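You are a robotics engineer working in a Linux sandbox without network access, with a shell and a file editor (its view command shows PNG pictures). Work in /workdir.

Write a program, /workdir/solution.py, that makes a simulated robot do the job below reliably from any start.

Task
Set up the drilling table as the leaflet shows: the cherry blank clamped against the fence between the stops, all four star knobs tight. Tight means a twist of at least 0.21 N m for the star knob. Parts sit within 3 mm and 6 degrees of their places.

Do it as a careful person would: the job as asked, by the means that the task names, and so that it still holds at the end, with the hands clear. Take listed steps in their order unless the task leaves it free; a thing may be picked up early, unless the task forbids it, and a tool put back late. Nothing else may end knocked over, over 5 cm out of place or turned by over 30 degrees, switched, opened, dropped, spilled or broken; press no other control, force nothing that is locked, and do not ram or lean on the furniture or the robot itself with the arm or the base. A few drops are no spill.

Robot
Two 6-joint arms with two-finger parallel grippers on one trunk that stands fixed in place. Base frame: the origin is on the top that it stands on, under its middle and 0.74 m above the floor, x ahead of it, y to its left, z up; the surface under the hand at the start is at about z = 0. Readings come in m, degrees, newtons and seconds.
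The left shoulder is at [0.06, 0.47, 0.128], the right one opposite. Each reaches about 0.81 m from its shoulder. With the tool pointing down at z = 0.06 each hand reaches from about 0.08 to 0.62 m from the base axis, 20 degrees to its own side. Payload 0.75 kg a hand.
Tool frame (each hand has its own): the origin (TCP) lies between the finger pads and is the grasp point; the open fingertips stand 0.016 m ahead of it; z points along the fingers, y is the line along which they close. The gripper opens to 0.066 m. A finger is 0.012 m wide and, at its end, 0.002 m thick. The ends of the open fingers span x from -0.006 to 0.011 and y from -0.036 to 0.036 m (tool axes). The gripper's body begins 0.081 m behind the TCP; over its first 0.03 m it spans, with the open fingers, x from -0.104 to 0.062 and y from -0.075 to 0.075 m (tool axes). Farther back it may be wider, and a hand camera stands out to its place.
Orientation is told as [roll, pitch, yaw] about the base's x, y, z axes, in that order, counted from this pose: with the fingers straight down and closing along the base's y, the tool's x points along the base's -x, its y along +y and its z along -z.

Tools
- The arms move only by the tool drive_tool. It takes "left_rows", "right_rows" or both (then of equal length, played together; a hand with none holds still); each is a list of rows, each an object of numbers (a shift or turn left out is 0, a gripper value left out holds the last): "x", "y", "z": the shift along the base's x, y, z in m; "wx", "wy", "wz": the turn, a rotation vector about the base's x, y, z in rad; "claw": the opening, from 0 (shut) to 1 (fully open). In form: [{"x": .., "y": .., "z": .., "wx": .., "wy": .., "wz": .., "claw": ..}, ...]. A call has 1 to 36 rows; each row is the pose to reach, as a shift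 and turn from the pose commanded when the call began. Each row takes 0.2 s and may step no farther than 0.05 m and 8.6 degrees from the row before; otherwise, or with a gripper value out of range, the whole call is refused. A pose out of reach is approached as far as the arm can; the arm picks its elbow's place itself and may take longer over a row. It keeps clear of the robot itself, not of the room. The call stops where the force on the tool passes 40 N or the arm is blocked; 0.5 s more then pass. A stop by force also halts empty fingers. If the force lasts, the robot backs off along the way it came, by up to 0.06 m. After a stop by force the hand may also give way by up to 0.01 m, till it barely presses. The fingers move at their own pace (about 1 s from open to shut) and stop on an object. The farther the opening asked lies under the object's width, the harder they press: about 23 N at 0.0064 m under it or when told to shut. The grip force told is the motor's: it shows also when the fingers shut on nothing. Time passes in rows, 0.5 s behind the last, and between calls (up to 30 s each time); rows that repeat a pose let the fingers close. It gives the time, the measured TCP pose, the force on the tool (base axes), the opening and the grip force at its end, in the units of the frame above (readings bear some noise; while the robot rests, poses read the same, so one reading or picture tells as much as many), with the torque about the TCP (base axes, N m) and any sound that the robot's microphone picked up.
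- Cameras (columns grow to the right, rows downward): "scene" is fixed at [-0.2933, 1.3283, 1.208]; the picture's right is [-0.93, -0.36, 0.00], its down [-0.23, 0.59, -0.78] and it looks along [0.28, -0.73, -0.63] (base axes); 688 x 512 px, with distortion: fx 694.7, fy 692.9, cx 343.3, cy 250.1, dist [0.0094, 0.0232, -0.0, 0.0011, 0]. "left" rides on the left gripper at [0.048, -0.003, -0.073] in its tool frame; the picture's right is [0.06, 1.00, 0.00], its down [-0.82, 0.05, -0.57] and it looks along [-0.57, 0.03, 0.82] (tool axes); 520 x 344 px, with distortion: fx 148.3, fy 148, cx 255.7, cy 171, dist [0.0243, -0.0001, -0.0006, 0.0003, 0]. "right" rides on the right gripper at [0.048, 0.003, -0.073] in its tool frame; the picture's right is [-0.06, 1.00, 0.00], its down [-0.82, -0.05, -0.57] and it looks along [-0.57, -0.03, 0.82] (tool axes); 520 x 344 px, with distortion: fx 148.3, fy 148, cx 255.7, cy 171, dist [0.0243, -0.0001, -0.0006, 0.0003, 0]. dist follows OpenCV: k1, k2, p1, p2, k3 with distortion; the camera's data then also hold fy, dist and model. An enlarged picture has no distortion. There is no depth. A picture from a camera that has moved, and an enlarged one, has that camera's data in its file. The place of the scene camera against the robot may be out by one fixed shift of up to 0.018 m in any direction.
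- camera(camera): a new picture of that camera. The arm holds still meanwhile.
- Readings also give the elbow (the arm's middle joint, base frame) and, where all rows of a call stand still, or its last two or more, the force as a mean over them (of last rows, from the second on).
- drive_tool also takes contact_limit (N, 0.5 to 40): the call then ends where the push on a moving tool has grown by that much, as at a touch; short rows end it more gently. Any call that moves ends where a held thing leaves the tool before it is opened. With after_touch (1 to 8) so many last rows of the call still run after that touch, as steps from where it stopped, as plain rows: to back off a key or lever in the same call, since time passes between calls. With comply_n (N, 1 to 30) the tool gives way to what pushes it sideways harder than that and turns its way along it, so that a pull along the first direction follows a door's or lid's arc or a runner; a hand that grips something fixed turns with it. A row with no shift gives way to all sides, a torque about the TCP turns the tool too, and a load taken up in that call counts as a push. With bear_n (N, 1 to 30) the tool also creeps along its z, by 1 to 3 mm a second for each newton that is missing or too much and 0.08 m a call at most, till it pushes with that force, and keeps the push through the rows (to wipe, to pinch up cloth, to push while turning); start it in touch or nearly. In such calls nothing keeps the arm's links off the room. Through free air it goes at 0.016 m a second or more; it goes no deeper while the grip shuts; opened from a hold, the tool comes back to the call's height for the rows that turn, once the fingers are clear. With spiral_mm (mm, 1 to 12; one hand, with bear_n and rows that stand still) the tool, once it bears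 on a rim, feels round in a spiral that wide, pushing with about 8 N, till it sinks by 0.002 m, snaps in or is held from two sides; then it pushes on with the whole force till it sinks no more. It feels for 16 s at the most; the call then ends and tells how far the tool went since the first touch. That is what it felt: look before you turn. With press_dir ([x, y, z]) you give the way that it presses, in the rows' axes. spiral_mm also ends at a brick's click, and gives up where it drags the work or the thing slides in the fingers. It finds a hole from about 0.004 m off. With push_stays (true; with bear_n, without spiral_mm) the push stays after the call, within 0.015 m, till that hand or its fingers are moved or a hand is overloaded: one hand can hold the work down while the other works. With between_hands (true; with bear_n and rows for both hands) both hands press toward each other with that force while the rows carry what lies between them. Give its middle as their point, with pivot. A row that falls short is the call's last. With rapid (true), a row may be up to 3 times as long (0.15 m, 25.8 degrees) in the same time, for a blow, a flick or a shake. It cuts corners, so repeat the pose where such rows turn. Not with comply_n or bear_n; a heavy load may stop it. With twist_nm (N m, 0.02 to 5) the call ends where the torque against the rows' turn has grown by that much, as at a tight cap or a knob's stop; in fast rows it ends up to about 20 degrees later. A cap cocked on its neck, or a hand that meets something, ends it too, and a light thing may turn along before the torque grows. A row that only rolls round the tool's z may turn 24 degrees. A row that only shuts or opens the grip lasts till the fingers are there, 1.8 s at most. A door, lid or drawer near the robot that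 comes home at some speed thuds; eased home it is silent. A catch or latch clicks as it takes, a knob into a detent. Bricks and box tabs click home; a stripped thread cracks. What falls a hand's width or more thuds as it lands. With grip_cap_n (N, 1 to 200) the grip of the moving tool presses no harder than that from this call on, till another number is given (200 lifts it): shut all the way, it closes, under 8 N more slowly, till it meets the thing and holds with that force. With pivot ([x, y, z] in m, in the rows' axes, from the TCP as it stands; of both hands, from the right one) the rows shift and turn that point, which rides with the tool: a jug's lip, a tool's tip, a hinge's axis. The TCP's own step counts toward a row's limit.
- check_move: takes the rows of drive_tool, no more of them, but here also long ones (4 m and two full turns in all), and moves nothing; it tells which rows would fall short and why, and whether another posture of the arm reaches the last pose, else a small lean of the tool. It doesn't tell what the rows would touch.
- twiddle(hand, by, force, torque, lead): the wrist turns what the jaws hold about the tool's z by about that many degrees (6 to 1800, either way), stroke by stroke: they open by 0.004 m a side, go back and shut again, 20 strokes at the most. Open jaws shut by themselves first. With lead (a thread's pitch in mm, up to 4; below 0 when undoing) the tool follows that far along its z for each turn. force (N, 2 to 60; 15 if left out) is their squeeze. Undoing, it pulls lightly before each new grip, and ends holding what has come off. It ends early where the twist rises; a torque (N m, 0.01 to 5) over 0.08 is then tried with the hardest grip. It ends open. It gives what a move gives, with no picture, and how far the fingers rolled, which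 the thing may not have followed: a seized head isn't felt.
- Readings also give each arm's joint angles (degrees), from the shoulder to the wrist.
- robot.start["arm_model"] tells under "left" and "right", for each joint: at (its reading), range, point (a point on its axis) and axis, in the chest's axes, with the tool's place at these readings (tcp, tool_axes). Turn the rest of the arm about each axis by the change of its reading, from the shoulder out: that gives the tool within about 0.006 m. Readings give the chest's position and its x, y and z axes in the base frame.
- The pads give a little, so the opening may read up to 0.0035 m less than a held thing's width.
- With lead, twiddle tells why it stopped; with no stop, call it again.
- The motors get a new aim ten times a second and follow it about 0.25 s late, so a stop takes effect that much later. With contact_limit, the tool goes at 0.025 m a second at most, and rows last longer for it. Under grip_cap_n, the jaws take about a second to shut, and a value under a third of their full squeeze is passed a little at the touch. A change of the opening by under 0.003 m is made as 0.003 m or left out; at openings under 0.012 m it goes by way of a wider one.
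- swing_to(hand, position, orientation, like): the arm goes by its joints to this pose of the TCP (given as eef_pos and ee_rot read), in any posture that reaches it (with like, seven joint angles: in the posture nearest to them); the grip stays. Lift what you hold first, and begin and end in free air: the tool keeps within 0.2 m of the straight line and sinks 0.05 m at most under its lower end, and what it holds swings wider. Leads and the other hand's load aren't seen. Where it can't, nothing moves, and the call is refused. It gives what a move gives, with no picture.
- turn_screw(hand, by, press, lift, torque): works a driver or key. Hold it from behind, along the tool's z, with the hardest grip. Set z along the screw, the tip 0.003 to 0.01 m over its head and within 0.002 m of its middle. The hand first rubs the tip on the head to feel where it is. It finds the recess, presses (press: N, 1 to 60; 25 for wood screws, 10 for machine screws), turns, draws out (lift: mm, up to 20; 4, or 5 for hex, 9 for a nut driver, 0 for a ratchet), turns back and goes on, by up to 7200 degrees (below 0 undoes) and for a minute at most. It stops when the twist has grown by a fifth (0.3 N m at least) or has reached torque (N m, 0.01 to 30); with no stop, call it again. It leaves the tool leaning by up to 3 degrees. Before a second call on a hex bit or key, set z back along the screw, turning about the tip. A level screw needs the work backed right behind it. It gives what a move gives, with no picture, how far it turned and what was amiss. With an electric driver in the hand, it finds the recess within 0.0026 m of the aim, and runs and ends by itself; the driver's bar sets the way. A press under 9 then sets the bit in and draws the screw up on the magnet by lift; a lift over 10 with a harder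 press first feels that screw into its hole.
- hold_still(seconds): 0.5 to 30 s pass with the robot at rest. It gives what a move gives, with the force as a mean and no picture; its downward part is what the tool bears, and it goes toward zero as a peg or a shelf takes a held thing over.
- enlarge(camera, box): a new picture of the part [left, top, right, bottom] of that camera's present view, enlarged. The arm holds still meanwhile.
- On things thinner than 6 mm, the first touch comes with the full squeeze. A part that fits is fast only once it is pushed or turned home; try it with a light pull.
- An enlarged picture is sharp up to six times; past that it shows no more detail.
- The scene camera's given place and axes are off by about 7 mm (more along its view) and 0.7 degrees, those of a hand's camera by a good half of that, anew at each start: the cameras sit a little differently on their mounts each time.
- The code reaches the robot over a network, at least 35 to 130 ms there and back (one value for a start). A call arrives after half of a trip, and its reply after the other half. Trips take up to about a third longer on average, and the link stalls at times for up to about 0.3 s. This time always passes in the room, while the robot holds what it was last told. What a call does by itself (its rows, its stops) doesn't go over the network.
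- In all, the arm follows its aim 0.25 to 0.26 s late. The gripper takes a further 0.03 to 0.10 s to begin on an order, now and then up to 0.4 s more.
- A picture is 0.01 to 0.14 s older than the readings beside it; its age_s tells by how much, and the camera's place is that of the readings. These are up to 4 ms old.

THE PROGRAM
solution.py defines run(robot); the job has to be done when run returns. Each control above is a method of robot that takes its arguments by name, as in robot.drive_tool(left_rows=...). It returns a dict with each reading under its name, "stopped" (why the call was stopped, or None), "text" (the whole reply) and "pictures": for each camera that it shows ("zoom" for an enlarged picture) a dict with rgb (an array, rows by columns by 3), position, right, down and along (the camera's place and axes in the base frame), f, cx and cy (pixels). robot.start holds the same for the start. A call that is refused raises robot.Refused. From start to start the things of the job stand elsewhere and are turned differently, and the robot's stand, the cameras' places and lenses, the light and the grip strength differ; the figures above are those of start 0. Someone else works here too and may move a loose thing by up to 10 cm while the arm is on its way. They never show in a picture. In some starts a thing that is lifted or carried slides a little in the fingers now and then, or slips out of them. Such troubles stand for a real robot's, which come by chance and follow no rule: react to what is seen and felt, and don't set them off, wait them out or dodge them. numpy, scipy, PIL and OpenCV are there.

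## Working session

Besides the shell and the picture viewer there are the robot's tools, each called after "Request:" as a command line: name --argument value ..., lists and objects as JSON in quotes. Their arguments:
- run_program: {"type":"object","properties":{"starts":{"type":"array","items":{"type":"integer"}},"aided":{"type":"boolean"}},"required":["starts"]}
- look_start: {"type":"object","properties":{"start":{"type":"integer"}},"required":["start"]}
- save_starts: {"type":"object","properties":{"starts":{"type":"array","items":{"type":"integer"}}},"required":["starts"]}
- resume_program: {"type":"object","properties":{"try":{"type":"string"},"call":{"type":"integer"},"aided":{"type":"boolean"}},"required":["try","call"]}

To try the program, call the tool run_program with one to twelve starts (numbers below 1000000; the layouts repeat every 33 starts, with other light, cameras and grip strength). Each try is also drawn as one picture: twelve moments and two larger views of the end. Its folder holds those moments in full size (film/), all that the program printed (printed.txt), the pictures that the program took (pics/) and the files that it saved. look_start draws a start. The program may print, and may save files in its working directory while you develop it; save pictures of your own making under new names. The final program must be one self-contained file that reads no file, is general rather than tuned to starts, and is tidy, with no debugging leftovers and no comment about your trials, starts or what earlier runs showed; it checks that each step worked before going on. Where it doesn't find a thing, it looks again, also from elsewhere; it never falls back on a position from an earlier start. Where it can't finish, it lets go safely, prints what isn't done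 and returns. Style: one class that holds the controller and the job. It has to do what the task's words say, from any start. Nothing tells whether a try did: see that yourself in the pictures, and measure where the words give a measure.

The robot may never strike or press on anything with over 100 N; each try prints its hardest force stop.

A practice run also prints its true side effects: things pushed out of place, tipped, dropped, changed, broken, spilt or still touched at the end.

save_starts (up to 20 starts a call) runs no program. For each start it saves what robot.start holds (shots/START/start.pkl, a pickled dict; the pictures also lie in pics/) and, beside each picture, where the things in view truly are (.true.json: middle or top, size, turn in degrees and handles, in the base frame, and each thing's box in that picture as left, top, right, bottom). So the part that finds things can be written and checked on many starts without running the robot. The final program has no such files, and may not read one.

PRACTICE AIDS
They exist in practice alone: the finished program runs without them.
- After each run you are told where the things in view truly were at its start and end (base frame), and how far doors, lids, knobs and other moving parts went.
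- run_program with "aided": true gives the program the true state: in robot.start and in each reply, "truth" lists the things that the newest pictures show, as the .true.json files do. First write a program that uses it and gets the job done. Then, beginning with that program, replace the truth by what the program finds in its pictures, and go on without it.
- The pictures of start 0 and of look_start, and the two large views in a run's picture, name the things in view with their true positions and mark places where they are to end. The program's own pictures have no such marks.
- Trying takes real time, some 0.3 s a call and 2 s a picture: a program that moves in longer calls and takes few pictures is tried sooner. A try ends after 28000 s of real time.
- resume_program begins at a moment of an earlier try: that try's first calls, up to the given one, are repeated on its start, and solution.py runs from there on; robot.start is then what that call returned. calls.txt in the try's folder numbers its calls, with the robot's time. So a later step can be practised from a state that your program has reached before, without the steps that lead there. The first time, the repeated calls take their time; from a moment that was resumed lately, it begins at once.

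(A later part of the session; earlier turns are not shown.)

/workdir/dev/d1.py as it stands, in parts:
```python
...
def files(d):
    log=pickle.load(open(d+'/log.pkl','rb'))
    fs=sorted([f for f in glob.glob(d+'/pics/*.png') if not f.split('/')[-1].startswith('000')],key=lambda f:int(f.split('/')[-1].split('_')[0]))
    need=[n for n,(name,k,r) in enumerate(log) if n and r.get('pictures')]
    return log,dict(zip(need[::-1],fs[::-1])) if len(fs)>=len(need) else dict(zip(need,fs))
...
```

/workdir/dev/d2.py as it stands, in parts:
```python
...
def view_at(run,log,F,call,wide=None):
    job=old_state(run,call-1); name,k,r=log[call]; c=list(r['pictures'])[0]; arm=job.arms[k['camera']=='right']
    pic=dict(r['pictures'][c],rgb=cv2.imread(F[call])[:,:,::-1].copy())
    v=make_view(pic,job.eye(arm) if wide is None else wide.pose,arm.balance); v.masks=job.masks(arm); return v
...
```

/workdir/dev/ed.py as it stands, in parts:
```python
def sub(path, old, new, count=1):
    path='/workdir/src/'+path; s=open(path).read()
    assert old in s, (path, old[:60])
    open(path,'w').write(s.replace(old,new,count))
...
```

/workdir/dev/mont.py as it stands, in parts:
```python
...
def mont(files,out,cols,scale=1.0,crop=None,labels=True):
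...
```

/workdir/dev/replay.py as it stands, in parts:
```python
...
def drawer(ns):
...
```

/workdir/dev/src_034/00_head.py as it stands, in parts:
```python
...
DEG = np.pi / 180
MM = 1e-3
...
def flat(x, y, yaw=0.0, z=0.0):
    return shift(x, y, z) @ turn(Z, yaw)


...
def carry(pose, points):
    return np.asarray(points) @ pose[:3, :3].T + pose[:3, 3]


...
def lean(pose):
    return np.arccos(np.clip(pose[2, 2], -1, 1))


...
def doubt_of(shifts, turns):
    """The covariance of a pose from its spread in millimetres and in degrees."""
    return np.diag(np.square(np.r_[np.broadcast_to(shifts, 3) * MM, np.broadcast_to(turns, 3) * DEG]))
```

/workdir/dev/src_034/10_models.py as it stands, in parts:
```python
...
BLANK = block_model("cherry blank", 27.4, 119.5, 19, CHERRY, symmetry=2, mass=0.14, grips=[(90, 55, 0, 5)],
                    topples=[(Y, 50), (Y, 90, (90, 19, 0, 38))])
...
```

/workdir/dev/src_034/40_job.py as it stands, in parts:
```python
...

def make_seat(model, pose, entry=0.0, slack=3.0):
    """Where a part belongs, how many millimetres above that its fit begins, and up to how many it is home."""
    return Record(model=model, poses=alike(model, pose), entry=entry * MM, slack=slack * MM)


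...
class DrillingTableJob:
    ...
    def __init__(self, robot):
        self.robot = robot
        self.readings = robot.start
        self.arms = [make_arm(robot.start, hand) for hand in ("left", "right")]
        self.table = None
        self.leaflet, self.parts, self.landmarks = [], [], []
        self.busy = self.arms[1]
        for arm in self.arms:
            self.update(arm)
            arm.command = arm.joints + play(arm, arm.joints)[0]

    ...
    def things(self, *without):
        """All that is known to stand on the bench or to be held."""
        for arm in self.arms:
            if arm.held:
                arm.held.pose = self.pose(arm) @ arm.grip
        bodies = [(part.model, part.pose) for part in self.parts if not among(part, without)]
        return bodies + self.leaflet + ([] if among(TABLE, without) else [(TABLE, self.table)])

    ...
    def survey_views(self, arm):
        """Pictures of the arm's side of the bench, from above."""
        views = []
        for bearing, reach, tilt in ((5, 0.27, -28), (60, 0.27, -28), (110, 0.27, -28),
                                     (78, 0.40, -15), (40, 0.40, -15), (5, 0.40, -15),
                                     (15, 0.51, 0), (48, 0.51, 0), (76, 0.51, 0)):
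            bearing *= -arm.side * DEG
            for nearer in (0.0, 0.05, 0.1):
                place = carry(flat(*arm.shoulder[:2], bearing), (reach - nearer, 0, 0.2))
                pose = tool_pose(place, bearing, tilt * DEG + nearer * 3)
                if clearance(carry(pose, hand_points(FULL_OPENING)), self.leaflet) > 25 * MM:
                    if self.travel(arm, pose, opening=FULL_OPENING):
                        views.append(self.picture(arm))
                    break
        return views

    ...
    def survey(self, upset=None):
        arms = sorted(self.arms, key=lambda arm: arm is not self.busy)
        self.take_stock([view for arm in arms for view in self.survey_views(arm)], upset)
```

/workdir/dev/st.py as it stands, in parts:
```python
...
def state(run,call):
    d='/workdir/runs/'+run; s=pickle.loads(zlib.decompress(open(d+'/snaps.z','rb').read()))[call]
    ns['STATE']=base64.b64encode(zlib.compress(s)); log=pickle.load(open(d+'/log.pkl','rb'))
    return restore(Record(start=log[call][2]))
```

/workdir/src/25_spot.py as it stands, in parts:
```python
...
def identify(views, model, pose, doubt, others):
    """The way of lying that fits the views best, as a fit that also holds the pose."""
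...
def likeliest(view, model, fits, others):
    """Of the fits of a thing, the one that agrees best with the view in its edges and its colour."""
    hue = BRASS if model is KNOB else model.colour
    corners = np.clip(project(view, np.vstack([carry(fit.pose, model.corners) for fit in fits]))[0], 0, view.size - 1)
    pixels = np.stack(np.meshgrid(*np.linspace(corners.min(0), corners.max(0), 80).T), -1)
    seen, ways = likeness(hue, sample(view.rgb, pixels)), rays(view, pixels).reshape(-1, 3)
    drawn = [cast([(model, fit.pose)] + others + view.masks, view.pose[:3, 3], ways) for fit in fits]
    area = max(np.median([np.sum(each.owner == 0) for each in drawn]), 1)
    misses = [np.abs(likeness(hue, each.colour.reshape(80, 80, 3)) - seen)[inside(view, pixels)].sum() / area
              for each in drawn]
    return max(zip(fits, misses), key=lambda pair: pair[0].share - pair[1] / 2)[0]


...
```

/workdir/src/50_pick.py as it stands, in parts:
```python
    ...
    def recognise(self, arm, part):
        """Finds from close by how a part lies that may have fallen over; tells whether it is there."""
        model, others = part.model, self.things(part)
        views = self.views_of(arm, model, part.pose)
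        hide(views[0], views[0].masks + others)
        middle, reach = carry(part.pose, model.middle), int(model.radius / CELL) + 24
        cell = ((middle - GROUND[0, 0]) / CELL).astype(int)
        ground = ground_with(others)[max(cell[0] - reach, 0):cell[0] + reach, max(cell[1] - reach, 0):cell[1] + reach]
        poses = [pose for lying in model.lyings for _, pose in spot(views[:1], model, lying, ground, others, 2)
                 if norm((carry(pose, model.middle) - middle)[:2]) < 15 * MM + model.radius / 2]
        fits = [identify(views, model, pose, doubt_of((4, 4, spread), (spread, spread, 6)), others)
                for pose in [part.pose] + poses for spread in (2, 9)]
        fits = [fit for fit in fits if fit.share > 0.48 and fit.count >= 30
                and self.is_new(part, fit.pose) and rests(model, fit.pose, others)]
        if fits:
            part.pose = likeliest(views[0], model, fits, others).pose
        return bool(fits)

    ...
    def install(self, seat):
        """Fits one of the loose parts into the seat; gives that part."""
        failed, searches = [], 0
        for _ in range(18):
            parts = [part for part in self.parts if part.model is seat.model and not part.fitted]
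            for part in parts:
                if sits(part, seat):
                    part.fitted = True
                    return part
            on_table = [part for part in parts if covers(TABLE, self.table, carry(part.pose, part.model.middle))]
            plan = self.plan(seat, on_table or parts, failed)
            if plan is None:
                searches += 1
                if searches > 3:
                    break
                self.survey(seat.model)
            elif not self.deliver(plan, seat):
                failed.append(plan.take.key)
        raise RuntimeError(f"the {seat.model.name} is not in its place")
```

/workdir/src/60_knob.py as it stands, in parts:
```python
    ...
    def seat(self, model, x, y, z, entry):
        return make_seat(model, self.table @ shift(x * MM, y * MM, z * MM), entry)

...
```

View /workdir/v/m1.png

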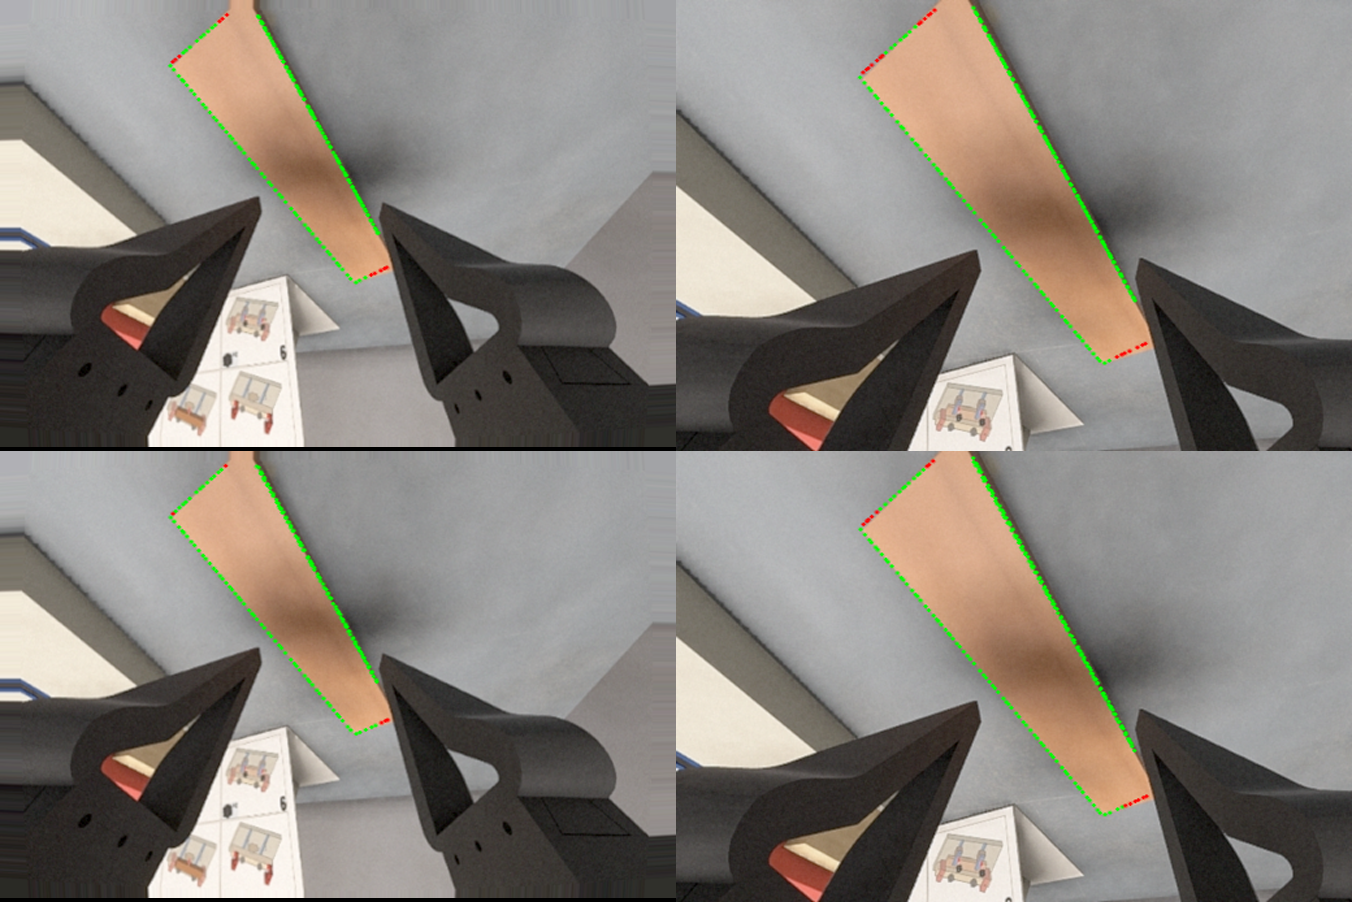

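```bash
cd /workdir; cat > dev/h2.py <<'E'
import sys; sys.path.insert(0,'/workdir/dev')
from d2 import *
draw=drawer(ns)
run,call='041_start163',549
log,F=files('/workdir/runs/'+run)
wide=view_at(run,log,F,call); close=view_at(run,log,F,call+1,wide)
job=state(run,call+2); part=[p for p in job.parts if p.model is BLANK][0]
views=[wide,close]; O=job.things(part); model=BLANK
fits=[]
for spread in (0.3,0.5,0.7,1,1.5):
  for name,pose in (('flat',flat(0.3217,0.3888,105.8*DEG)),):
    f=identify(views,model,pose,doubt_of((4,4,max(spread,2)),(spread,spread,6)),O); fits.append(f)
    print(name,spread,'%.2f'%f.share,f.count,(f.pose[:3,3]/MM).round(1),'lean %.1f'%(lean(f.pose)/DEG),'low %.1f'%(carry(f.pose,model.corners)[:,2].min()/MM))
mont([draw(wide,[(model,fits[1].pose)],O),draw(close,[(model,fits[1].pose)],O)],'/workdir/v/m1.png',2,1.3)
E
python3 dev/h2.py; grep -h "recognise" runs/03[3-9]_*/trace.txt runs/04*/trace.txt | head -60; cat src/60_knob.py
```

```text
flat 0.3 0.74 404 [322.2 393.2   0.1] lean 0.1 low 0.0
flat 0.5 0.74 404 [322.2 393.1   0. ] lean 0.2 low -0.1
flat 0.7 0.74 404 [322.2 393.1  -0. ] lean 0.3 low -0.3
flat 1 0.67 404 [321.8 391.1  -2.4] lean 3.8 low -6.3
flat 1.5 0.77 402 [321.7 389.9  -3.5] lean 7.4 low -9.5
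     recognise 502-503 True stop block lean 90 at [254. 467.  14.]
    recognise 591-592 True stop block lean 90 at [230. 153.  37.]
    recognise 893-894 True hold-down arm lean 179 at [ 498. -177.    5.]
    recognise 925-926 True hold-down arm lean 90 at [230. 151.  45.]
    recognise 766-767 True stop block lean 90 at [ 235. -122.   38.]
     recognise 812-813 True hold-down arm lean 1 at [ 210. -425.    4.]
     recognise 94-95 True backer insert lean 1 at [421. 480.   7.]
    recognise 1107-1108 True star knob lean 90 at [225. -30.  19.]
     recognise 94-95 True backer insert lean 1 at [426. 370.   8.]
     recognise 359-360 False star knob lean 3 at [ 157. -307.   14.]
     recognise 362-363 True star knob lean 54 at [ 147. -312.   16.]
     recognise 565-566 True stop block lean 0 at [235.  59.  28.]
     recognise 879-880 False hold-down arm lean 1 at [ 222. -532.    7.]
    recognise 445-446 True star knob lean 61 at [458. 127.  98.]
     recognise 461-462 True star knob lean 60 at [466. 132.  95.]
     recognise 687-688 True walnut riser lean 1 at [ 40. -89.  14.]
     recognise 705-706 True walnut riser lean 0 at [147. -66.  16.]
     recognise 128-129 True maple fence lean 1 at [224.  26.  28.]
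     recognise 659-660 True stop block lean 90 at [257. 392.  13.]
    recognise 689-690 True stop block lean 90 at [244. 153.  37.]
     recognise 675-676 True stop block lean 0 at [221. 141.  29.]
    recognise 744-745 True stop block lean 90 at [231.  59.  37.]

    # ------------------------------------------------------------ tightening

    def choose_stroke(self, knob, seat):
        """The arm, its pose at the knob, and how far it can swing round the knob to either side."""
        others, points, strokes = self.things(knob) + ROBOT, hand_points(KNOB_OPENING), []
        middle = carry(seat, 15 * MM * Z)
        for arm in self.arms:
            bearing = np.arctan2(*(middle - arm.shoulder)[1::-1])
            for tilt in np.array([0, 12, 18, 24, 30, 36, 42]) * DEG:
                tool, worst = tool_pose(middle, bearing, tilt) @ shift(z=-8 * MM), 0.0
                for swing in np.arange(0, 61 if tilt else 121, 15):
                    worst = max(worst, *(effort(arm, turn(Z, side * swing * DEG, middle) @ tool, 4 * MM, points, others)
                                         for side in (-1, 1)))
                    if swing and swing % 30 == 0 and worst < np.inf:
                        strokes.append(Record(cost=worst + 180 / swing, arm=arm, tool=tool, swing=swing * DEG))
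        return min(strokes, key=lambda stroke: stroke.cost, default=None)

    def twist(self, arm, axis, angle, stride, torque):
        """Turns the gripped knob clockwise about an axis in the tool's frame, till it resists with this torque."""
        tool = self.pose(arm)
        poses = [raised(turn(Z, -step, carry(tool, axis)), -PITCH * step / (2 * np.pi)) @ tool
                 for step in np.linspace(0, angle, int(angle / stride) + 2)[1:]]
        return self.follow(arm, poses, touching=True, twist_nm=torque)

    def screw(self, knob, seat):
        """Turns a knob down its stud, stroke by stroke, and tightens it; tells whether it is down and tight."""
        stroke = self.choose_stroke(knob, seat)
        if stroke is None or not self.travel(stroke.arm, withdrawn(stroke.tool, 40 * MM), opening=KNOB_OPENING):
            return False
        arm, middle, notch = stroke.arm, seat[:3, 3], 2 * np.pi / KNOB.symmetry
        if not self.examine(arm, knob):
            return False
        self.settle(arm, withdrawn(stroke.tool, 25 * MM), 1.2 * MM)
        self.straight(arm, stroke.tool, 6 * MM)
        axis = carry(inverse(stroke.tool), middle)
        phase, seated, tight = heading(knob.pose @ inverse(stroke.tool @ DOWN)) + notch / 2, False, False
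        for _ in range(60):
            reach = min(stroke.swing + 10 * DEG, notch / 2 + 10 * DEG if seated else np.inf)
            now, start = heading(self.pose(arm) @ inverse(stroke.tool)), reach - (reach - phase) % notch
            angles = np.linspace(now, start, int(abs(start - now) / (7.5 * DEG)) + 2)
            tools = [turn(Z, angle, middle) @ stroke.tool for angle in angles]
            self.follow(arm, tools[1:])
            if norm(gap(self.pose(arm), tools[-1])[:3] * (1, 1, 0.4)) > 1.6 * MM:
                self.settle(arm, tools[-1], 1.4 * MM)
            self.claw(arm, 0.0)
            width = arm.opening
            if not 26 * MM < width < 41 * MM:
                break
            if seated:
                tight = not self.twist(arm, axis, 22 * DEG, 1.2 * DEG, TIGHT) or arm.opening > width + 0.8 * MM
                seated = False
            else:
                seated = not self.twist(arm, axis, start + stroke.swing, 6 * DEG, TIGHT / 2)
            phase, held = heading(self.pose(arm) @ inverse(stroke.tool)), arm.opening > 26 * MM
            dragged = norm((carry(self.pose(arm), axis) - middle)[:2]) > 2.5 * MM
            self.claw(arm, KNOB_OPENING)
            if tight or not held:
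                break
            if dragged:     # the knob is not where the hand took it to be, so the table may have slid
                arm.doubt[12:, 12:] += doubt_of((1.5, 1.5, 0), (0, 0, 0.2))
                self.sight_table(arm, [self.picture(arm)])
        self.straight(arm, withdrawn(self.pose(arm), 35 * MM), opening=KNOB_OPENING)
        return self.examine(arm, knob) and tight and held and gap(seat, knob.pose)[2] < 4.5 * MM

    def fit_knob(self, x, y, z):
        seat = self.table @ shift(x * MM, y * MM, z * MM)
        start = make_seat(KNOB, raised(seat, THREAD), entry=6.3, slack=4.3)
        start.poses = [start.poses[0] @ turn(Z, angle * DEG) for angle in range(0, 360, 15)]
        knob = self.install(start)
        if not any(self.screw(knob, seat) for _ in range(3)):
            raise RuntimeError("a star knob is not tight")

    # ------------------------------------------------------------ sliding the blank home

    def push(self, part, start, distance, opening):
        """Pushes a part with the fingertips along the x axis of start, which lies on its side; tells if it could."""
        others, points, ways = self.things(part) + ROBOT, hand_points(opening), []
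        for arm in self.arms:
            for yaw, tilt in [(0, tilt) for tilt in range(0, 49, 6)] + [(180, -tilt) for tilt in range(0, 49, 6)]:
                tool = tool_pose((0, 0, 7 * MM), yaw * DEG, tilt * DEG) @ shift(*-PAD)
                edge = carry(tool, finger_model(opening).points)
                tool = start @ shift(-edge[edge[:, 2] < part.model.top * MM, 0].max()) @ tool
                poses = [shift(*start[:3, 0] * step) @ tool for step in (-7 * MM, distance)]
                ways.append((max(effort(arm, pose, 25 * MM, points, others) for pose in poses), arm, tool))
        cost, arm, tool = min(ways, key=lambda way: way[0])
        way = start[:3, 0]
        behind = shift(*-way * 7 * MM) @ tool
        if cost == np.inf or not self.travel(arm, raised(behind, 30 * MM), opening=opening):
            return False
        self.sight_table(arm, [self.picture(arm)])
        self.settle(arm, raised(behind, 18 * MM), 1.5 * MM)
        self.straight(arm, behind, 6 * MM)
        done = -7 * MM
        while done < distance - 0.5 * MM:
            before = done
            self.straight(arm, shift(*way * min(done + 4 * MM, distance + 1 * MM)) @ tool, 2 * MM, touching=True)
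            done = gap(tool, self.pose(arm))[:3] @ way
            if done - before < 0.8 * MM:
                break
        back = shift(*-way * 6 * MM) @ self.pose(arm)
        self.follow(arm, line(self.pose(arm), back, 3 * MM) + line(back, raised(back, 40 * MM), 10 * MM))
        part.pose = shift(*way * max(done, 0)) @ part.pose
        return True

    def blank_home(self):
        """Where the blank belongs: against the fence, midway between the stops."""
        fence = self.fitted(FENCE)[0].pose
        sideways = np.mean([carry(inverse(fence), stop.pose[:3, 3])[1] for stop in self.fitted(STOP)])
        return fence @ shift(-FENCE.corners[:, 0].max() - BLANK.corners[:, 0].max(), sideways)

    def lies_home(self, blank):
        miss = inverse(self.blank_home()) @ blank.pose
        return miss[0, 3] - abs(wrap(heading(miss), np.pi)) * BLANK.corners[:, 1].max() > -2 * MM

    def nudge(self, blank, side, distance):
        """Pushes the blank along its length, from its end on this side; tells whether it could."""
        home = self.blank_home()
        miss = inverse(home) @ blank.pose
        middle = home @ flat(*miss[:2, 3], wrap(heading(miss), np.pi))
        clear_of_stop = min(-4 * MM, -20 * MM - miss[0, 3])
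        end = middle @ flat(clear_of_stop, side * BLANK.corners[:, 1].max(), -side * np.pi / 2)
        return self.push(blank, end, distance, 0.0) and self.examine(self.busy, blank)

    def slide_home(self, blank):
        """Pushes the blank in between the stops till it is seen to lie against the fence and in the table's middle."""
        home = self.blank_home()
        for attempt in range(5):
            short = -(inverse(home) @ blank.pose)[0, 3]
            if not self.push(blank, home @ shift(-short - BLANK.corners[:, 0].max()), short + 3 * MM, FULL_OPENING):
                break
            for pose in (blank.pose, *(blank.pose @ turn(Z, yaw * DEG) for yaw in (-4, 4))):
                blank.pose = pose
                if self.examine(self.busy, blank):
                    break
            else:
                self.look_over(blank, self.examine)
            miss, aside = inverse(home) @ blank.pose, (inverse(self.table) @ blank.pose)[1, 3]
            skew = wrap(heading(miss), np.pi)
            if self.lies_home(blank):
                if attempt > 1 or abs(aside) < 2.2 * MM or not self.nudge(blank, np.sign(aside), abs(aside) - 0.5 * MM):
                    break
            elif abs(skew) > 1.2 * DEG:     # a corner has caught on a stop
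                self.nudge(blank, np.sign(skew), max(np.sign(skew) * miss[1, 3], 0) + 1.5 * MM)
        if not self.lies_home(blank):
            raise RuntimeError("the blank does not lie against the fence")

    # ------------------------------------------------------------ the leaflet's steps

    def seat(self, model, x, y, z, entry):
        return make_seat(model, self.table @ shift(x * MM, y * MM, z * MM), entry)

    def fitted(self, model):
        return [part for part in self.parts if part.model is model and part.fitted]

    def prepare(self):
        for arm in self.arms:
            if not (self.find_table(arm) and self.calibrate(arm)):
                raise RuntimeError("the drilling table was not found")
        self.survey()

    def fit_insert(self):
        self.install(self.seat(INSERT, 20, 0, TOP - 18, 18))

    def fit_fence(self):
        seat = self.seat(FENCE, REAR, 0, TOP, REAR_TIP - TOP)
        self.install(seat).pose = seat.poses[0]

    def tighten_fence(self):
        for y in both(TRACK):
            self.fit_knob(REAR, y, TOP + FENCE.top)
        play_on_studs = doubt_of((0.6, 0.6, 0.02), (0.01, 0.01, 0.4))
        self.examine(self.busy, self.fitted(FENCE)[0], play_on_studs)
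        self.landmarks = self.fitted(FENCE)

    def fit_stops(self):
        for y in both(PIN):
            self.install(make_seat(STOP, self.fitted(FENCE)[0].pose @ shift(y=y * MM), FENCE.top))

    def fit_blank(self):
        """The blank is set down ahead of the stops, where the fingers have room, and slid from there."""
        self.slide_home(self.install(make_seat(BLANK, self.blank_home() @ shift(-27 * MM))))

    def fit_risers(self):
        for y in both(TRACK):
            self.install(self.seat(RISER, FRONT, y, TOP - 5, FRONT_TIP - TOP + 5))

    def fit_clamps(self):
        for y in both(TRACK):
            self.install(self.seat(CLAMP, FRONT, y, TOP + BLANK.top, FRONT_TIP - TOP - BLANK.top))

    def tighten_clamps(self):
        blank = self.fitted(BLANK)[0]
        if self.look_over(blank, self.examine) and not self.lies_home(blank):
            self.slide_home(blank)
        for y in both(TRACK):
            self.fit_knob(FRONT, y, TOP + BLANK.top + CLAMP.top)

    def check_result(self):
        blank = self.fitted(BLANK)[0]
        if not (self.look_over(blank, self.examine) and self.lies_home(blank)):
            raise RuntimeError("the clamped blank is not seen to lie against the fence")

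    def stand_down(self):
        """Sets down whatever is still held and takes the hands away."""
        for arm in self.arms:
            if arm.held:
                self.put_back(arm)
        if self.busy:
            self.send(self.busy, [self.busy.command], max(self.busy.opening, KNOB_OPENING))
            self.park(self.busy)

    def work(self):
        steps = {"find the table and the parts": self.prepare, "fit the backer insert": self.fit_insert,
                 "fit the fence": self.fit_fence, "tighten the fence's knobs": self.tighten_fence,
                 "fit the stops": self.fit_stops, "lay the blank against the fence": self.fit_blank,
                 "fit the risers": self.fit_risers, "fit the hold-down arms": self.fit_clamps,
                 "tighten the arms' knobs": self.tighten_clamps, "check the result": self.check_result}
        try:
            for name in list(steps):
                steps[name]()
                del steps[name]
            print("The drilling table is set up.")
        except (RuntimeError, ValueError, cv2.error, self.robot.Refused) as trouble:
            print(f"Stopped: {trouble}. Not done: {'; '.join(steps)}.")
        self.stand_down()


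def run(robot):
    DrillingTableJob(robot).work()
```

View /workdir/v/m1.png

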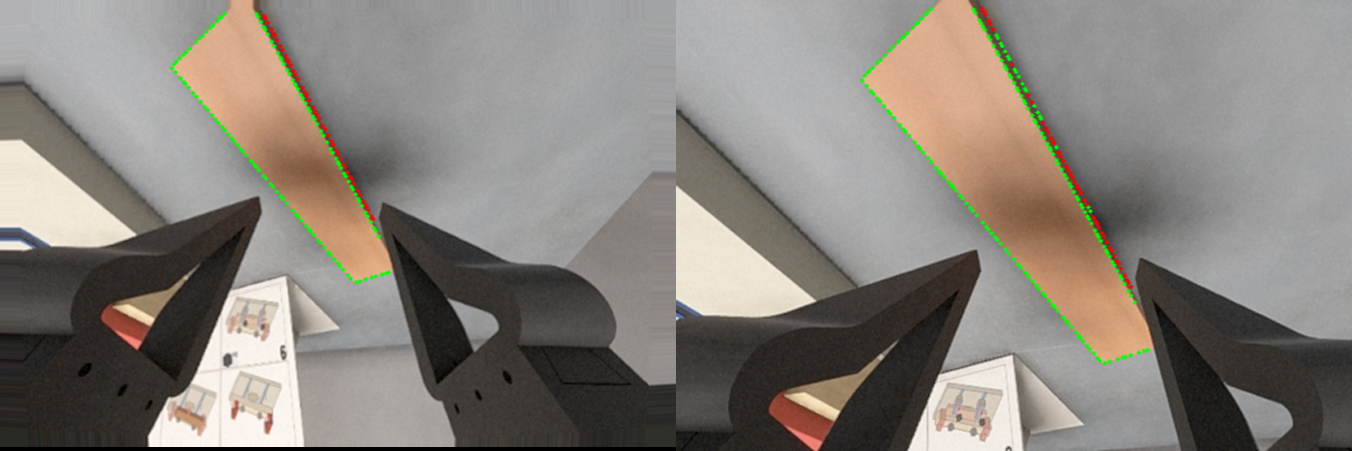

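```bash
cd /workdir; cat dev/ed.py; cat > /tmp/e1.py <<'E'
import sys; sys.path.insert(0,'/workdir/dev')
from ed import *
sub('src/25_spot.py','''    """Of the fits of a thing, the one that agrees best with the view in its edges and its colour."""''',
 '''    """Of the fits of a thing, the one that best agrees with the view's edges and colours, and with the bench."""''')
sub('src/25_spot.py','''    return max(zip(fits, misses), key=lambda pair: pair[0].share - pair[1] / 2)[0]
''','''    sunk = [max(-carry(fit.pose, model.corners)[:, 2].min() - 4 * MM, 0) for fit in fits]
    return fits[np.argmax([fit.share - miss / 2 - depth / (25 * MM) for fit, miss, depth in zip(fits, misses, sunk)])]
''')
sub('src/50_pick.py','''        fits = [identify(views, model, pose, doubt_of((4, 4, spread), (spread, spread, 6)), others)
                for pose in [part.pose] + poses for spread in (2, 9)]
''','''        fits = [identify(views, model, pose, doubt_of((4, 4, max(spread, 2)), (spread, spread, 6)), others)
                for pose in [part.pose] + poses for spread in (0.6, 2, 9)]
''')
sub('src/50_pick.py','''            bearing = np.arctan2(*(middle - arm.shoulder)[1::-1])
            for yaw in bearing + np.array([0, -60, 60]) * DEG:
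''','''            bearing = np.arctan2(*(middle - arm.shoulder)[1::-1])
            for yaw in bearing + (np.array([0, -60, 60]) + 25 * SIDESTEPS[self.searches]) * DEG:
''')
sub('src/40_job.py','''            bearing *= -arm.side * DEG
''','''            bearing = -arm.side * (bearing + 8 * SIDESTEPS[self.searches]) * DEG
''')
sub('src/40_job.py','''        self.busy = self.arms[1]
''','''        self.busy = self.arms[1]
        self.searches = 0     # how often the part that is wanted has been searched for
''')
sub('src/40_job.py','''
def make_seat(''','''
SIDESTEPS = (0.0, 1.0, -1.0, 0.5)     # each new search for a part looks from a little aside of the others


def make_seat(''')
sub('src/50_pick.py','''        failed, searches = [], 0
''','''        failed, self.searches = [], 0
''')
sub('src/50_pick.py','''                searches += 1
                if searches > 3:
                    break
                self.survey(seat.model)
''','''                if self.searches == len(SIDESTEPS) - 1:
                    break
                self.searches += 1
                self.survey(seat.model)
''')
E
python3 /tmp/e1.py; sed -n 1,12p src/40_job.py; cat dev/x12.py 2>/dev/null; cat mk.sh; ls dev
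```

```text
def sub(path, old, new, count=1):
    path='/workdir/src/'+path; s=open(path).read()
    assert old in s, (path, old[:60])
    open(path,'w').write(s.replace(old,new,count))
def between(path, a, b, new):
    path='/workdir/src/'+path; s=open(path).read(); i=s.index(a); j=s.index(b,i) if b else len(s)
    open(path,'w').write(s[:i]+new+s[j:])


# ---------------------------------------------------------------- the job

def make_seat(model, pose, entry=0.0, slack=3.0):
    """Where a part belongs, how many millimetres above that its fit begins, and up to how many it is home."""
    return Record(model=model, poses=alike(model, pose), entry=entry * MM, slack=slack * MM)


def nearest(poses, pose):
    """The one of these poses that is turned most like the other."""
    return min(poses, key=lambda each: norm(gap(each, pose)[3:]))
def experiment(robot):
    job=restore(robot); instrument(job,robot)
    blank=[p for p in job.parts if p.model is BLANK][0]; blank.fitted=True
    job.slide_home(blank)
    job.check_result()
    job.stand_down()
#!/bin/sh
cd /workdir
if [ -n "$2" ]; then python3 dev/resume.py $2 $3; S=dev/state.py; fi
if [ -n "$1" ]; then cat src/*.py dev/harness.py dev/trace.py $S dev/$1.py > solution.py; else cat src/*.py > solution.py; fi; python3 -m py_compile solution.py
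a1.py
a2.py
base.py
c1.pkl
c1.py
c2.py
c3.py
c4.py
c5.pkl
c5.py
c6.py
c7.py
cov.py
d1.py
d2.py
d3.py
d4.py
d5.py
d6.py
d7.py
d8.py
d9.py
ds.sh
e1.py
e2.py
e3.py
e4.py
e40.py
e41.py
e42.py
e43.py
e44.py
e45.py
e5.py
e6.py
ed.py
f1.py
f2.py
f3.py
fake.py
g1.py
g10.py
g11.py
g12.py
g13.py
g2.py
g3.py
g4.py
g5.py
g6.py
g7.py
g8.py
g9.py
geo.py
h1.py
h2.py
harness.py
k1.py
k10.py
k11.py
k12.py
k13.py
k14.py
k15.py
k2.py
k20.py
k3.py
k4.py
k5.py
k6.py
k7.py
k8.py
k9.py
kin.py
lib.py
lint.py
mont.py
new.py
old_head.py
old_vision.py
pl.sh
plot.py
replay.py
resume.py
s1.py
s2.py
s3.pkl
s3.py
s4.py
s5.py
s6.py
s7.py
s8.py
s9.py
src_030
src_032
src_033
src_034
st.py
state.py
sum.sh
t1.py
tr.sh
trace.py
u.py
x1.py
x10.py
x11.py
x12.py
x13.py
x14.py
x2.py
x3.py
x4.py
x5.py
x6.py
x7.py
x8.py
x9.pyTraceback (most recent call last):
  File "/tmp/e1.py", line 3, in <module>
    sub('src/25_spot.py','''    """Of the fits of a thing, the one that agrees best with the view in its edges and its colour."""''',
    ~~~^^^^^^^^^^^^^^^^^^^^^^^^^^^^^^^^^^^^^^^^^^^^^^^^^^^^^^^^^^^^^^^^^^^^^^^^^^^^^^^^^^^^^^^^^^^^^^^^^^^^^^^^^^^^^^^^^^^^^^^^^^^^^^
     '''    """Of the fits of a thing, the one that best agrees with the view's edges and colours, and with the bench."""''')
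     ^^^^^^^^^^^^^^^^^^^^^^^^^^^^^^^^^^^^^^^^^^^^^^^^^^^^^^^^^^^^^^^^^^^^^^^^^^^^^^^^^^^^^^^^^^^^^^^^^^^^^^^^^^^^^^^^^^^^^^^^
  File "/workdir/dev/ed.py", line 2, in sub
    path='/workdir/src/'+path; s=open(path).read()
                                 ~~~~^^^^^^
FileNotFoundError: [Errno 2] No such file or directory: '/workdir/src/src/25_spot.py'
```

```bash
cd /workdir; sed -i "s#'src/#'#" /tmp/e1.py; python3 /tmp/e1.py; sed -n 1,10p src/40_job.py; cat dev/harness.py; cat dev/resume.py; cat dev/x8.py dev/x13.py dev/x14.py; sed -n 1,200p dev/d3.py | head -60
```

```text
# ---------------------------------------------------------------- the job

SIDESTEPS = (0.0, 1.0, -1.0, 0.5)     # each new search for a part looks from a little aside of the others


def make_seat(model, pose, entry=0.0, slack=3.0):
    """Where a part belongs, how many millimetres above that its fit begins, and up to how many it is home."""
    return Record(model=model, poses=alike(model, pose), entry=entry * MM, slack=slack * MM)

Unfinished=RuntimeError; STAND=ROBOT[0][0]

# ---- development harness
import pickle, time, traceback, io, base64, zlib
def _models(): return {k:v for k,v in globals().items() if isinstance(v,Record) and hasattr(v,'solids')}
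def snap(job):
    ids={id(v):k for k,v in dict(_models(),Record=Record).items()}; f=io.BytesIO(); p=pickle.Pickler(f); p.persistent_id=lambda o:ids.get(id(o))
    p.dump({k:v for k,v in vars(job).items() if k not in ('robot','readings','quiet') and not callable(v)}); return f.getvalue()
def restore(robot):
    job=object.__new__(DrillingTableJob); u=pickle.Unpickler(io.BytesIO(zlib.decompress(base64.b64decode(STATE)))); u.persistent_load=dict(_models(),Record=Record).get
    vars(job).update(u.load()); job.robot=robot; job.readings=robot.start; return job
class Spy:
    def __init__(s, robot):
        s.robot=robot; s.Refused=robot.Refused; s.start=robot.start; s.log=[('start',{},s.strip(robot.start))]; s.job=None; s.snaps={}
    def strip(s,r):
        r=dict(r); r['pictures']={k:{a:b for a,b in v.items() if a!='rgb'} for k,v in r.get('pictures',{}).items()}; return r
    def __getattr__(s,name):
        f=getattr(s.robot,name)
        def g(**k):
            if s.job: s.snaps[len(s.log)-1]=snap(s.job)
            try: r=f(**k)
            except s.Refused as e:
                s.log.append((name,k,{'refused':str(e)})); raise
            s.log.append((name,k,s.strip(r))); return r
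        return g
    def save(s):
        if s.job: s.snaps[len(s.log)-1]=snap(s.job)
        pickle.dump(s.log,open('log.pkl','wb')); open('snaps.z','wb').write(zlib.compress(pickle.dumps(s.snaps)))
def run(robot):
    spy=Spy(robot); t=time.process_time()
    try: experiment(spy)
    except Exception as e: print(type(e).__name__,e) if isinstance(e,Unfinished) else traceback.print_exc()
    finally: spy.save(); print('cpu %.0f calls %d'%(time.process_time()-t,len(spy.log)))
import sys,os,pickle,zlib,base64
d='/workdir/runs/'+sys.argv[1]
s=pickle.loads(zlib.decompress(open(d+'/snaps.z','rb').read()))[int(sys.argv[2])]
open('/workdir/dev/state.py','w').write('STATE=%r\n'%base64.b64encode(zlib.compress(s)))
def experiment(robot):
    job=DrillingTableJob(robot); instrument(job,robot)
    job.work()
def experiment(robot):
    job=restore(robot); instrument(job,robot); arm=job.arms[0]; part=arm.held
    arm.source=Record(pose=arm.source,tool=arm.source@inverse(GRIP))
    seat=job.table@shift(REAR*MM,TRACK*MM,(TOP+FENCE.top)*MM)
    start=make_seat(KNOB,raised(seat,THREAD),entry=6.3,slack=4.3)
    T('sink',job.sink(arm,start,nearest([start.poses[0]@turn(Z,a*DEG) for a in range(0,360,15)],job.held_pose(arm))))
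    job.put_back(arm); job.examine(arm,part)
    job.install(start)
    job.stand_down()
GRIP=np.array([[-0.8660254037844387, -0.49999999999999994, 0.0, 0.0032137285039259204], [-0.49999999999999994, 0.8660254037844387, 0.0, 1.5726701546709897e-19], [0.0, 0.0, -1.0, 0.022648496704310548], [0.0, 0.0, 0.0, 1.0]])
def experiment(robot):
    job=restore(robot); instrument(job,robot)
    knob=[p for p in job.parts if p.model is KNOB and norm((inverse(job.table)@p.pose)[:2,3]-(.07,.07))<.01][0]; knob.fitted=True
    e0=job.examine; n=[0]
    def examine(arm,part,*a):
        r=e0(arm,part,*a); n[0]+=1
        if n[0]==1: arm.errors[12:14]+=(-.003,.002)
        return r
    job.examine=examine
    job.screw(knob,job.table@shift(REAR*MM,TRACK*MM,(TOP+FENCE.top)*MM))
    job.stand_down()
import sys; sys.path.insert(0,'/workdir/dev')
from d2 import *
ims=[]
for d in sorted(glob.glob('/workdir/runs/031_*')):
    log,F=files(d); t=None
    for l in open(d+'/trace.txt',errors='ignore'):
        if l.startswith('TRUTH'): t=eval(l[6:])
        if l.startswith('VIEW') and sys.argv[1] in l:
            n=int(l.split()[1]); im=cv2.imread(F[n]); im=(255*(im/255)**.7).astype(np.uint8); im=cv2.resize(im,(520,344))
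            cv2.putText(im,'%s %d t%d z%.0f'%(d[-2:],n,t['tilt'],t['centre'][2]*1e3),(3,24),0,0.8,(0,255,255),2); ims.append(im)
print(len(ims)); mont(ims[:24],'/workdir/v/m1.png',5,0.6)
```

```bash
cd /workdir; for f in d4 d5 d6 d7 d8 d9; do echo "== $f"; head -c 1500 dev/$f.py; echo; done; ls runs | grep -E "^03[01]"
```

```text
== d4
import sys; sys.path.insert(0,'/workdir/dev')
from d2 import *
draw=drawer(ns); ims=[]
for run,n in (('031_start0',279),('031_start2',280),('031_start2',283),('031_start5',307),('031_start8',285)):
    log,F=files('/workdir/runs/'+run); t=None
    for l in open('/workdir/runs/'+run+'/trace.txt',errors='ignore'):
        if l.startswith('TRUTH'): t=eval(l[6:])
        if l.startswith('VIEW %d '%n): break
    wide=view_at(run,log,F,n-1); close=view_at(run,log,F,n,wide); res=[]
    for axis in (X,Y):
        best=None
        p=turn(axis,t['tilt']*DEG)@shift(*-KNOB.middle)
        for yaw in range(0,360,30):
            pose=shift(*t['centre'])@turn(Z,yaw*DEG)@p
            f=match([wide,close],[(KNOB,pose)],shift(*t['centre']),doubt_of((9,9,2),(3,3,10)),[]); f.pose=f.move@pose
            if best is None or f.share>best.share: best=f
        down=best.pose[2,:2]; print(run,n,axis,'%.2f'%best.share,lean(best.pose)/DEG,np.arctan2(down[1],down[0])/DEG%60,carry(best.pose,KNOB.middle)/MM,t['centre'])
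        ims.append(draw(close,[(KNOB,best.pose)],text='%s %.2f'%(axis,best.share)))
mont(ims,'/workdir/v/m1.png',4,0.75)

== d5
# offline test of recognise() on the close views of the drop runs
import sys; sys.path.insert(0,'/workdir/dev')
from d2 import *
draw=drawer(ns); ims=[]; rng=np.random.default_rng(1)
for d in sorted(glob.glob('/workdir/runs/031_*')):
    run=d.split('/')[-1]; log,F=files(d); t=None
    for l in open(d+'/trace.txt',errors='ignore'):
        if l.startswith('TRUTH'): t=eval(l[6:])
        if l.startswith('VIEW') and t['name'] in NAMES and any(a in l for a in sys.argv[1:]) and t['centre'][2]<.08:
            n=int(l.split()[1]); model=NAMES[t['name']]; job=old_state(run,n); job.parts=[p for p in job.parts if p.fitted]
            wide=view_at(run,log,F,n-1); close=view_at(run,log,F,n,wide); job.views_of=lambda *a:[wide,close]
            part=Record(model=model,pose=flat(*t['centre'][:2],rng.uniform(0,6))@model.lyings[0].pose,fitted=False); t0=time.time()
            fits=[]; i0=ns['identify']
            def ident(*a): fits.append(i0(*a)); return fits[-1]
            ns['identify']=ident; ok=job.recognise(None,part); ns['identify']=i0
            wrong=max([f.share for f in fits if norm(f.pose[2,:3]**2*np.sign(f.pose[2,2]+.5)-part.pose[2,:3]**2*np.sign(part.pose[2,2]+.5))>.3 and model is not KNOB or abs(lean(f.pose)-lean(part.pose))>20*DEG],default=0)
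            s='%s %d %s t%d z%.0f | %s %.2f (%.2f) t%.0f z%.0f'%(run[9:],n,model.name[-6:],t['tilt'],t['centre'][2]*1e3,ok,max(f.share for f in fits),wrong,lean(part.pose)/DEG,carry(part.pose,model.middle)[2]/MM)
            print
== d6
import sys; sys.path.insert(0,'/workdir/dev')
from d2 import *
run=sys.argv[1]; model=globals()[sys.argv[2]]; draw=drawer(ns); ims=[]
log,F,n0,n1,closes=load(run)
views=[view_at(run,log,F,n) for n in range(n0+1,n1+1) if log[n][0]=='camera']
job=old_state(run,n1); job.parts=[p for p in job.parts if p.fitted]; T_=truth(log,n0+2)
for v in views: hide(v,v.masks+job.things())
print([(t['centre'],t['tilt']) for t in T_ if NAMES[t['name']] is model])
others=job.things(); out=[]
for k,lying in enumerate(model.lyings):
    for score,pose in spot(views,model,lying,job.ground(),others+[(STAND,np.eye(4))],6):
        fits=[(identify([v],model,pose,doubt_of((4,4,2),(1,1,5)),others),v) for v in best_views(views,model,pose)[:2]]
        fit,v=max(fits,key=lambda e:e[0].share*(e[0].count>12)); out.append((fit.share+score/2,k,score,fit,v,[round(f.share,2) for f,_ in fits]))
for s,k,score,fit,v,sh in sorted(out,key=lambda o:-o[0])[:16]:
    print('%.2f lying %d score %.2f'%(s,k,score),sh,fit.count,(carry(fit.pose,model.middle)/MM).round()); ims.append(draw(v,[(model,fit.pose)],others,text='%d %.2f %.2f'%(k,score,fit.share)))
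mont(ims,'/workdir/v/m1.png',4,0.75)

== d7
import sys; sys.path.insert(0,'/workdir/dev')
from d2 import *
draw=drawer(ns); ims=[]
for run,c in (('031_start1',(0.502,-0.308,0.011)),('031_start4',(0.0,-0.147,0.011)),('031_start5',None)):
    log,F,n0,n1,closes=load(run)
    views=[view_at(run,log,F,n) for n in range(n0+1,n1+1) if log[n][0]=='camera']
    job=old_state(run,n1); job.parts=[p for p in job.parts if p.fitted]; T_=truth(log,n0+2)
    for v in views: hide(v,v.masks+job.things())
    if c is None: c=[t['centre'] for t in T_ if t['name']=='star knob'][2]
    print(run,c,[(round(s,2),(p[:2,3]/MM).round()) for s,p in spot(views,KNOB,KNOB.lyings[3],job.ground(),job.things()+[(STAND,np.eye(4))],12)])
    for v in best_views(views,KNOB,shift(*c))[:3]:
        im=draw(v); px=project(v,np.array([c]))[0][0]; cv2.circle(im,tuple(int(a) for a in px),22,(0,255,255),1); ims.append(im)
mont(ims,'/workdir/v/m1.png',3,1)

== d8
# the first survey of earlier runs, with the present code
import sys; sys.path.insert(0,'/workdir/dev')
from d2 import *
for run in sys.argv[1:]:
    d='/workdir/runs/'+run
    try: log,F=files(d)
    except Exception as e: print(run,e); continue
    L=[l for l in open(d+'/trace.txt',errors='ignore') if l.startswith('survey')]
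    n0,n1=map(int,L[0].split()[1].split('-'))
    views=[view_at(run,log,F,n) for n in range(n0,n1+1) if log[n][0]=='camera']
    job=old_state(run,n1); old=job.parts; job.parts=[]; t=time.time(); job.take_stock(views,None); s=''
    for p in old:
        ds=[(norm((carry(p.pose,p.model.middle)-carry(q.pose,q.model.middle))[:2])/MM,abs(wrap(heading(p.pose)-heading(q.pose),2*np.pi/p.model.symmetry))/DEG) for q in job.parts if q.model is p.model]
        m=min(ds,default=(99,99))
        if m[0]>2.5 or m[1]>3: s+=' %s %.0f %.0f'%(p.model.name,*m)
    print(run,len(old),len(job.parts),'%.0fs'%(time.time()-t),s,flush=True)

== d9
import sys; sys.path.insert(0,'/workdir/dev')
from st import *
for d in sorted(glob.glob('/workdir/runs/032_*')):
    run=d.split('/')[-1]; S=pickle.loads(zlib.decompress(open(d+'/snaps.z','rb').read())); log=pickle.load(open(d+'/log.pkl','rb')); s=''
    for l in open(d+'/trace.txt',errors='ignore'):
        if l.startswith('DROPPED'):
            n=int(l.split()[1]); ns['STATE']=base64.b64encode(zlib.compress(S[n-2])); job=restore(Record(start=log[n-2][2])); arm=[a for a in job.arms if a.held][0]
            p=job.held_pose(arm); m=arm.held.model
            s+=' %s:%.0f/%.0f/t%.0f%s'%(m.name.split()[-1],carry(p,m.middle)[2]/MM,carry(p,m.corners)[:,2].min()/MM,lean(p)/DEG,'!' if log[n-1][2].get('heard') or log[n][2].get('heard') else '')
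    print(run,s)

030_start39
030_start40
030_start42
030_start46
030_start49
030_start50
030_start52
030_start53
030_start54
030_start60
030_start63
030_start64
031_start0
031_start1
031_start10
031_start2
031_start3
031_start4
031_start5
031_start8
```

```bash
cd /workdir; tail -n 3 dev/d5.py; sed -i 's/vars(job).update(u.load()); job.robot=robot/job.searches=0; vars(job).update(u.load()); job.robot=robot/' dev/harness.py
mkdir -p /tmp/old; (time python3 dev/d5.py VIEW > /tmp/d5_new.txt) 2>&1 | grep real; cat /tmp/d5_new.txt | cut -c1-110
```

```text
            s='%s %d %s t%d z%.0f | %s %.2f (%.2f) t%.0f z%.0f'%(run[9:],n,model.name[-6:],t['tilt'],t['centre'][2]*1e3,ok,max(f.share for f in fits),wrong,lean(part.pose)/DEG,carry(part.pose,model.middle)[2]/MM)
            print(s,'%.0fs'%(time.time()-t0),flush=True); ims.append(draw(wide if model in(FENCE,BLANK) else close,[(model,part.pose)],text=s))
mont(ims[:40],'/workdir/v/m1.png',6,0.52)
real	1m50.846s
0 275  blank t16 z43 | True 0.82 (0.29) t17 z41 4s
0 279 r knob t54 z15 | True 0.65 (0.40) t55 z18 7s
0 282  riser t5 z15 | True 0.89 (0.49) t0 z16 9s
0 285 r knob t180 z11 | True 0.70 (0.67) t180 z14 8s
1 289  block t90 z15 | True 0.69 (0.47) t90 z14 4s
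1 292  block t90 z15 | True 0.74 (0.62) t90 z14 2s
1 295  blank t90 z28 | True 0.75 (0.66) t90 z26 5s
1 298 r knob t180 z11 | True 0.59 (0.59) t180 z13 7s
1 302 r knob t180 z11 | True 0.59 (0.59) t180 z14 4s
10 286  fence t90 z20 | True 0.89 (0.82) t90 z21 6s
10 289  block t90 z15 | True 0.78 (0.50) t90 z14 3s
10 293  riser t19 z15 | True 0.85 (0.37) t19 z16 9s
10 296 r knob t180 z11 | True 0.70 (0.70) t178 z16 10s
10 300 wn arm t90 z11 | True 0.74 (0.56) t90 z8 4s
2 277  fence t90 z20 | True 0.82 (0.82) t90 z19 5s
2 280 r knob t54 z15 | True 0.63 (0.43) t57 z18 4s
2 283 r knob t54 z15 | True 0.54 (0.40) t56 z18 8s
2 287  blank t18 z68 | True 0.90 (0.35) t18 z68 4s
2 290  block t90 z15 | True 0.76 (0.31) t90 z14 4s
2 293 insert t1 z40 | False 0.00 (0.00) t0 z9 0s
```

```bash
cd /workdir; sed -i 's/; ims.append(draw(wide if model in(FENCE,BLANK) else close,\[(model,part.pose)\],text=s))//; /^mont(ims\[:40\]/d; s/031_\*/031_start[3458]/' dev/d5.py; python3 dev/d5.py VIEW 2>&1 | cut -c1-110
```

```text
4 286  riser t180 z15 | True 0.69 (0.36) t180 z14 9s
4 289 r knob t180 z11 | True 0.65 (0.63) t178 z16 10s
4 292 r knob t180 z11 | True 0.60 (0.60) t176 z17 9s
4 295 wn arm t154 z19 | True 0.69 (0.64) t147 z12 9s
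4 299  fence t90 z20 | True 0.90 (0.81) t90 z20 7s
5 291  block t90 z15 | True 0.73 (0.26) t90 z13 3s
5 294 insert t180 z9 | True 0.82 (0.27) t1 z6 1s
5 297  fence t47 z34 | True 0.82 (0.82) t90 z47 7s
5 301 r knob t180 z11 | True 0.57 (0.57) t180 z13 9s
5 304  riser t19 z15 | True 0.73 (0.43) t19 z16 7s
5 307 r knob t90 z17 | True 0.53 (0.28) t89 z17 6s
5 310 r knob t180 z11 | True 0.63 (0.63) t177 z16 7s
5 313  riser t90 z20 | True 0.75 (0.35) t90 z20 7s
5 316 r knob t180 z11 | True 0.65 (0.59) t180 z14 7s
8 285 r knob t47 z15 | True 0.62 (0.15) t46 z15 1s
8 288 r knob t180 z11 | True 0.68 (0.68) t180 z14 3s
8 292 wn arm t180 z8 | True 0.73 (0.60) t179 z6 6s
```

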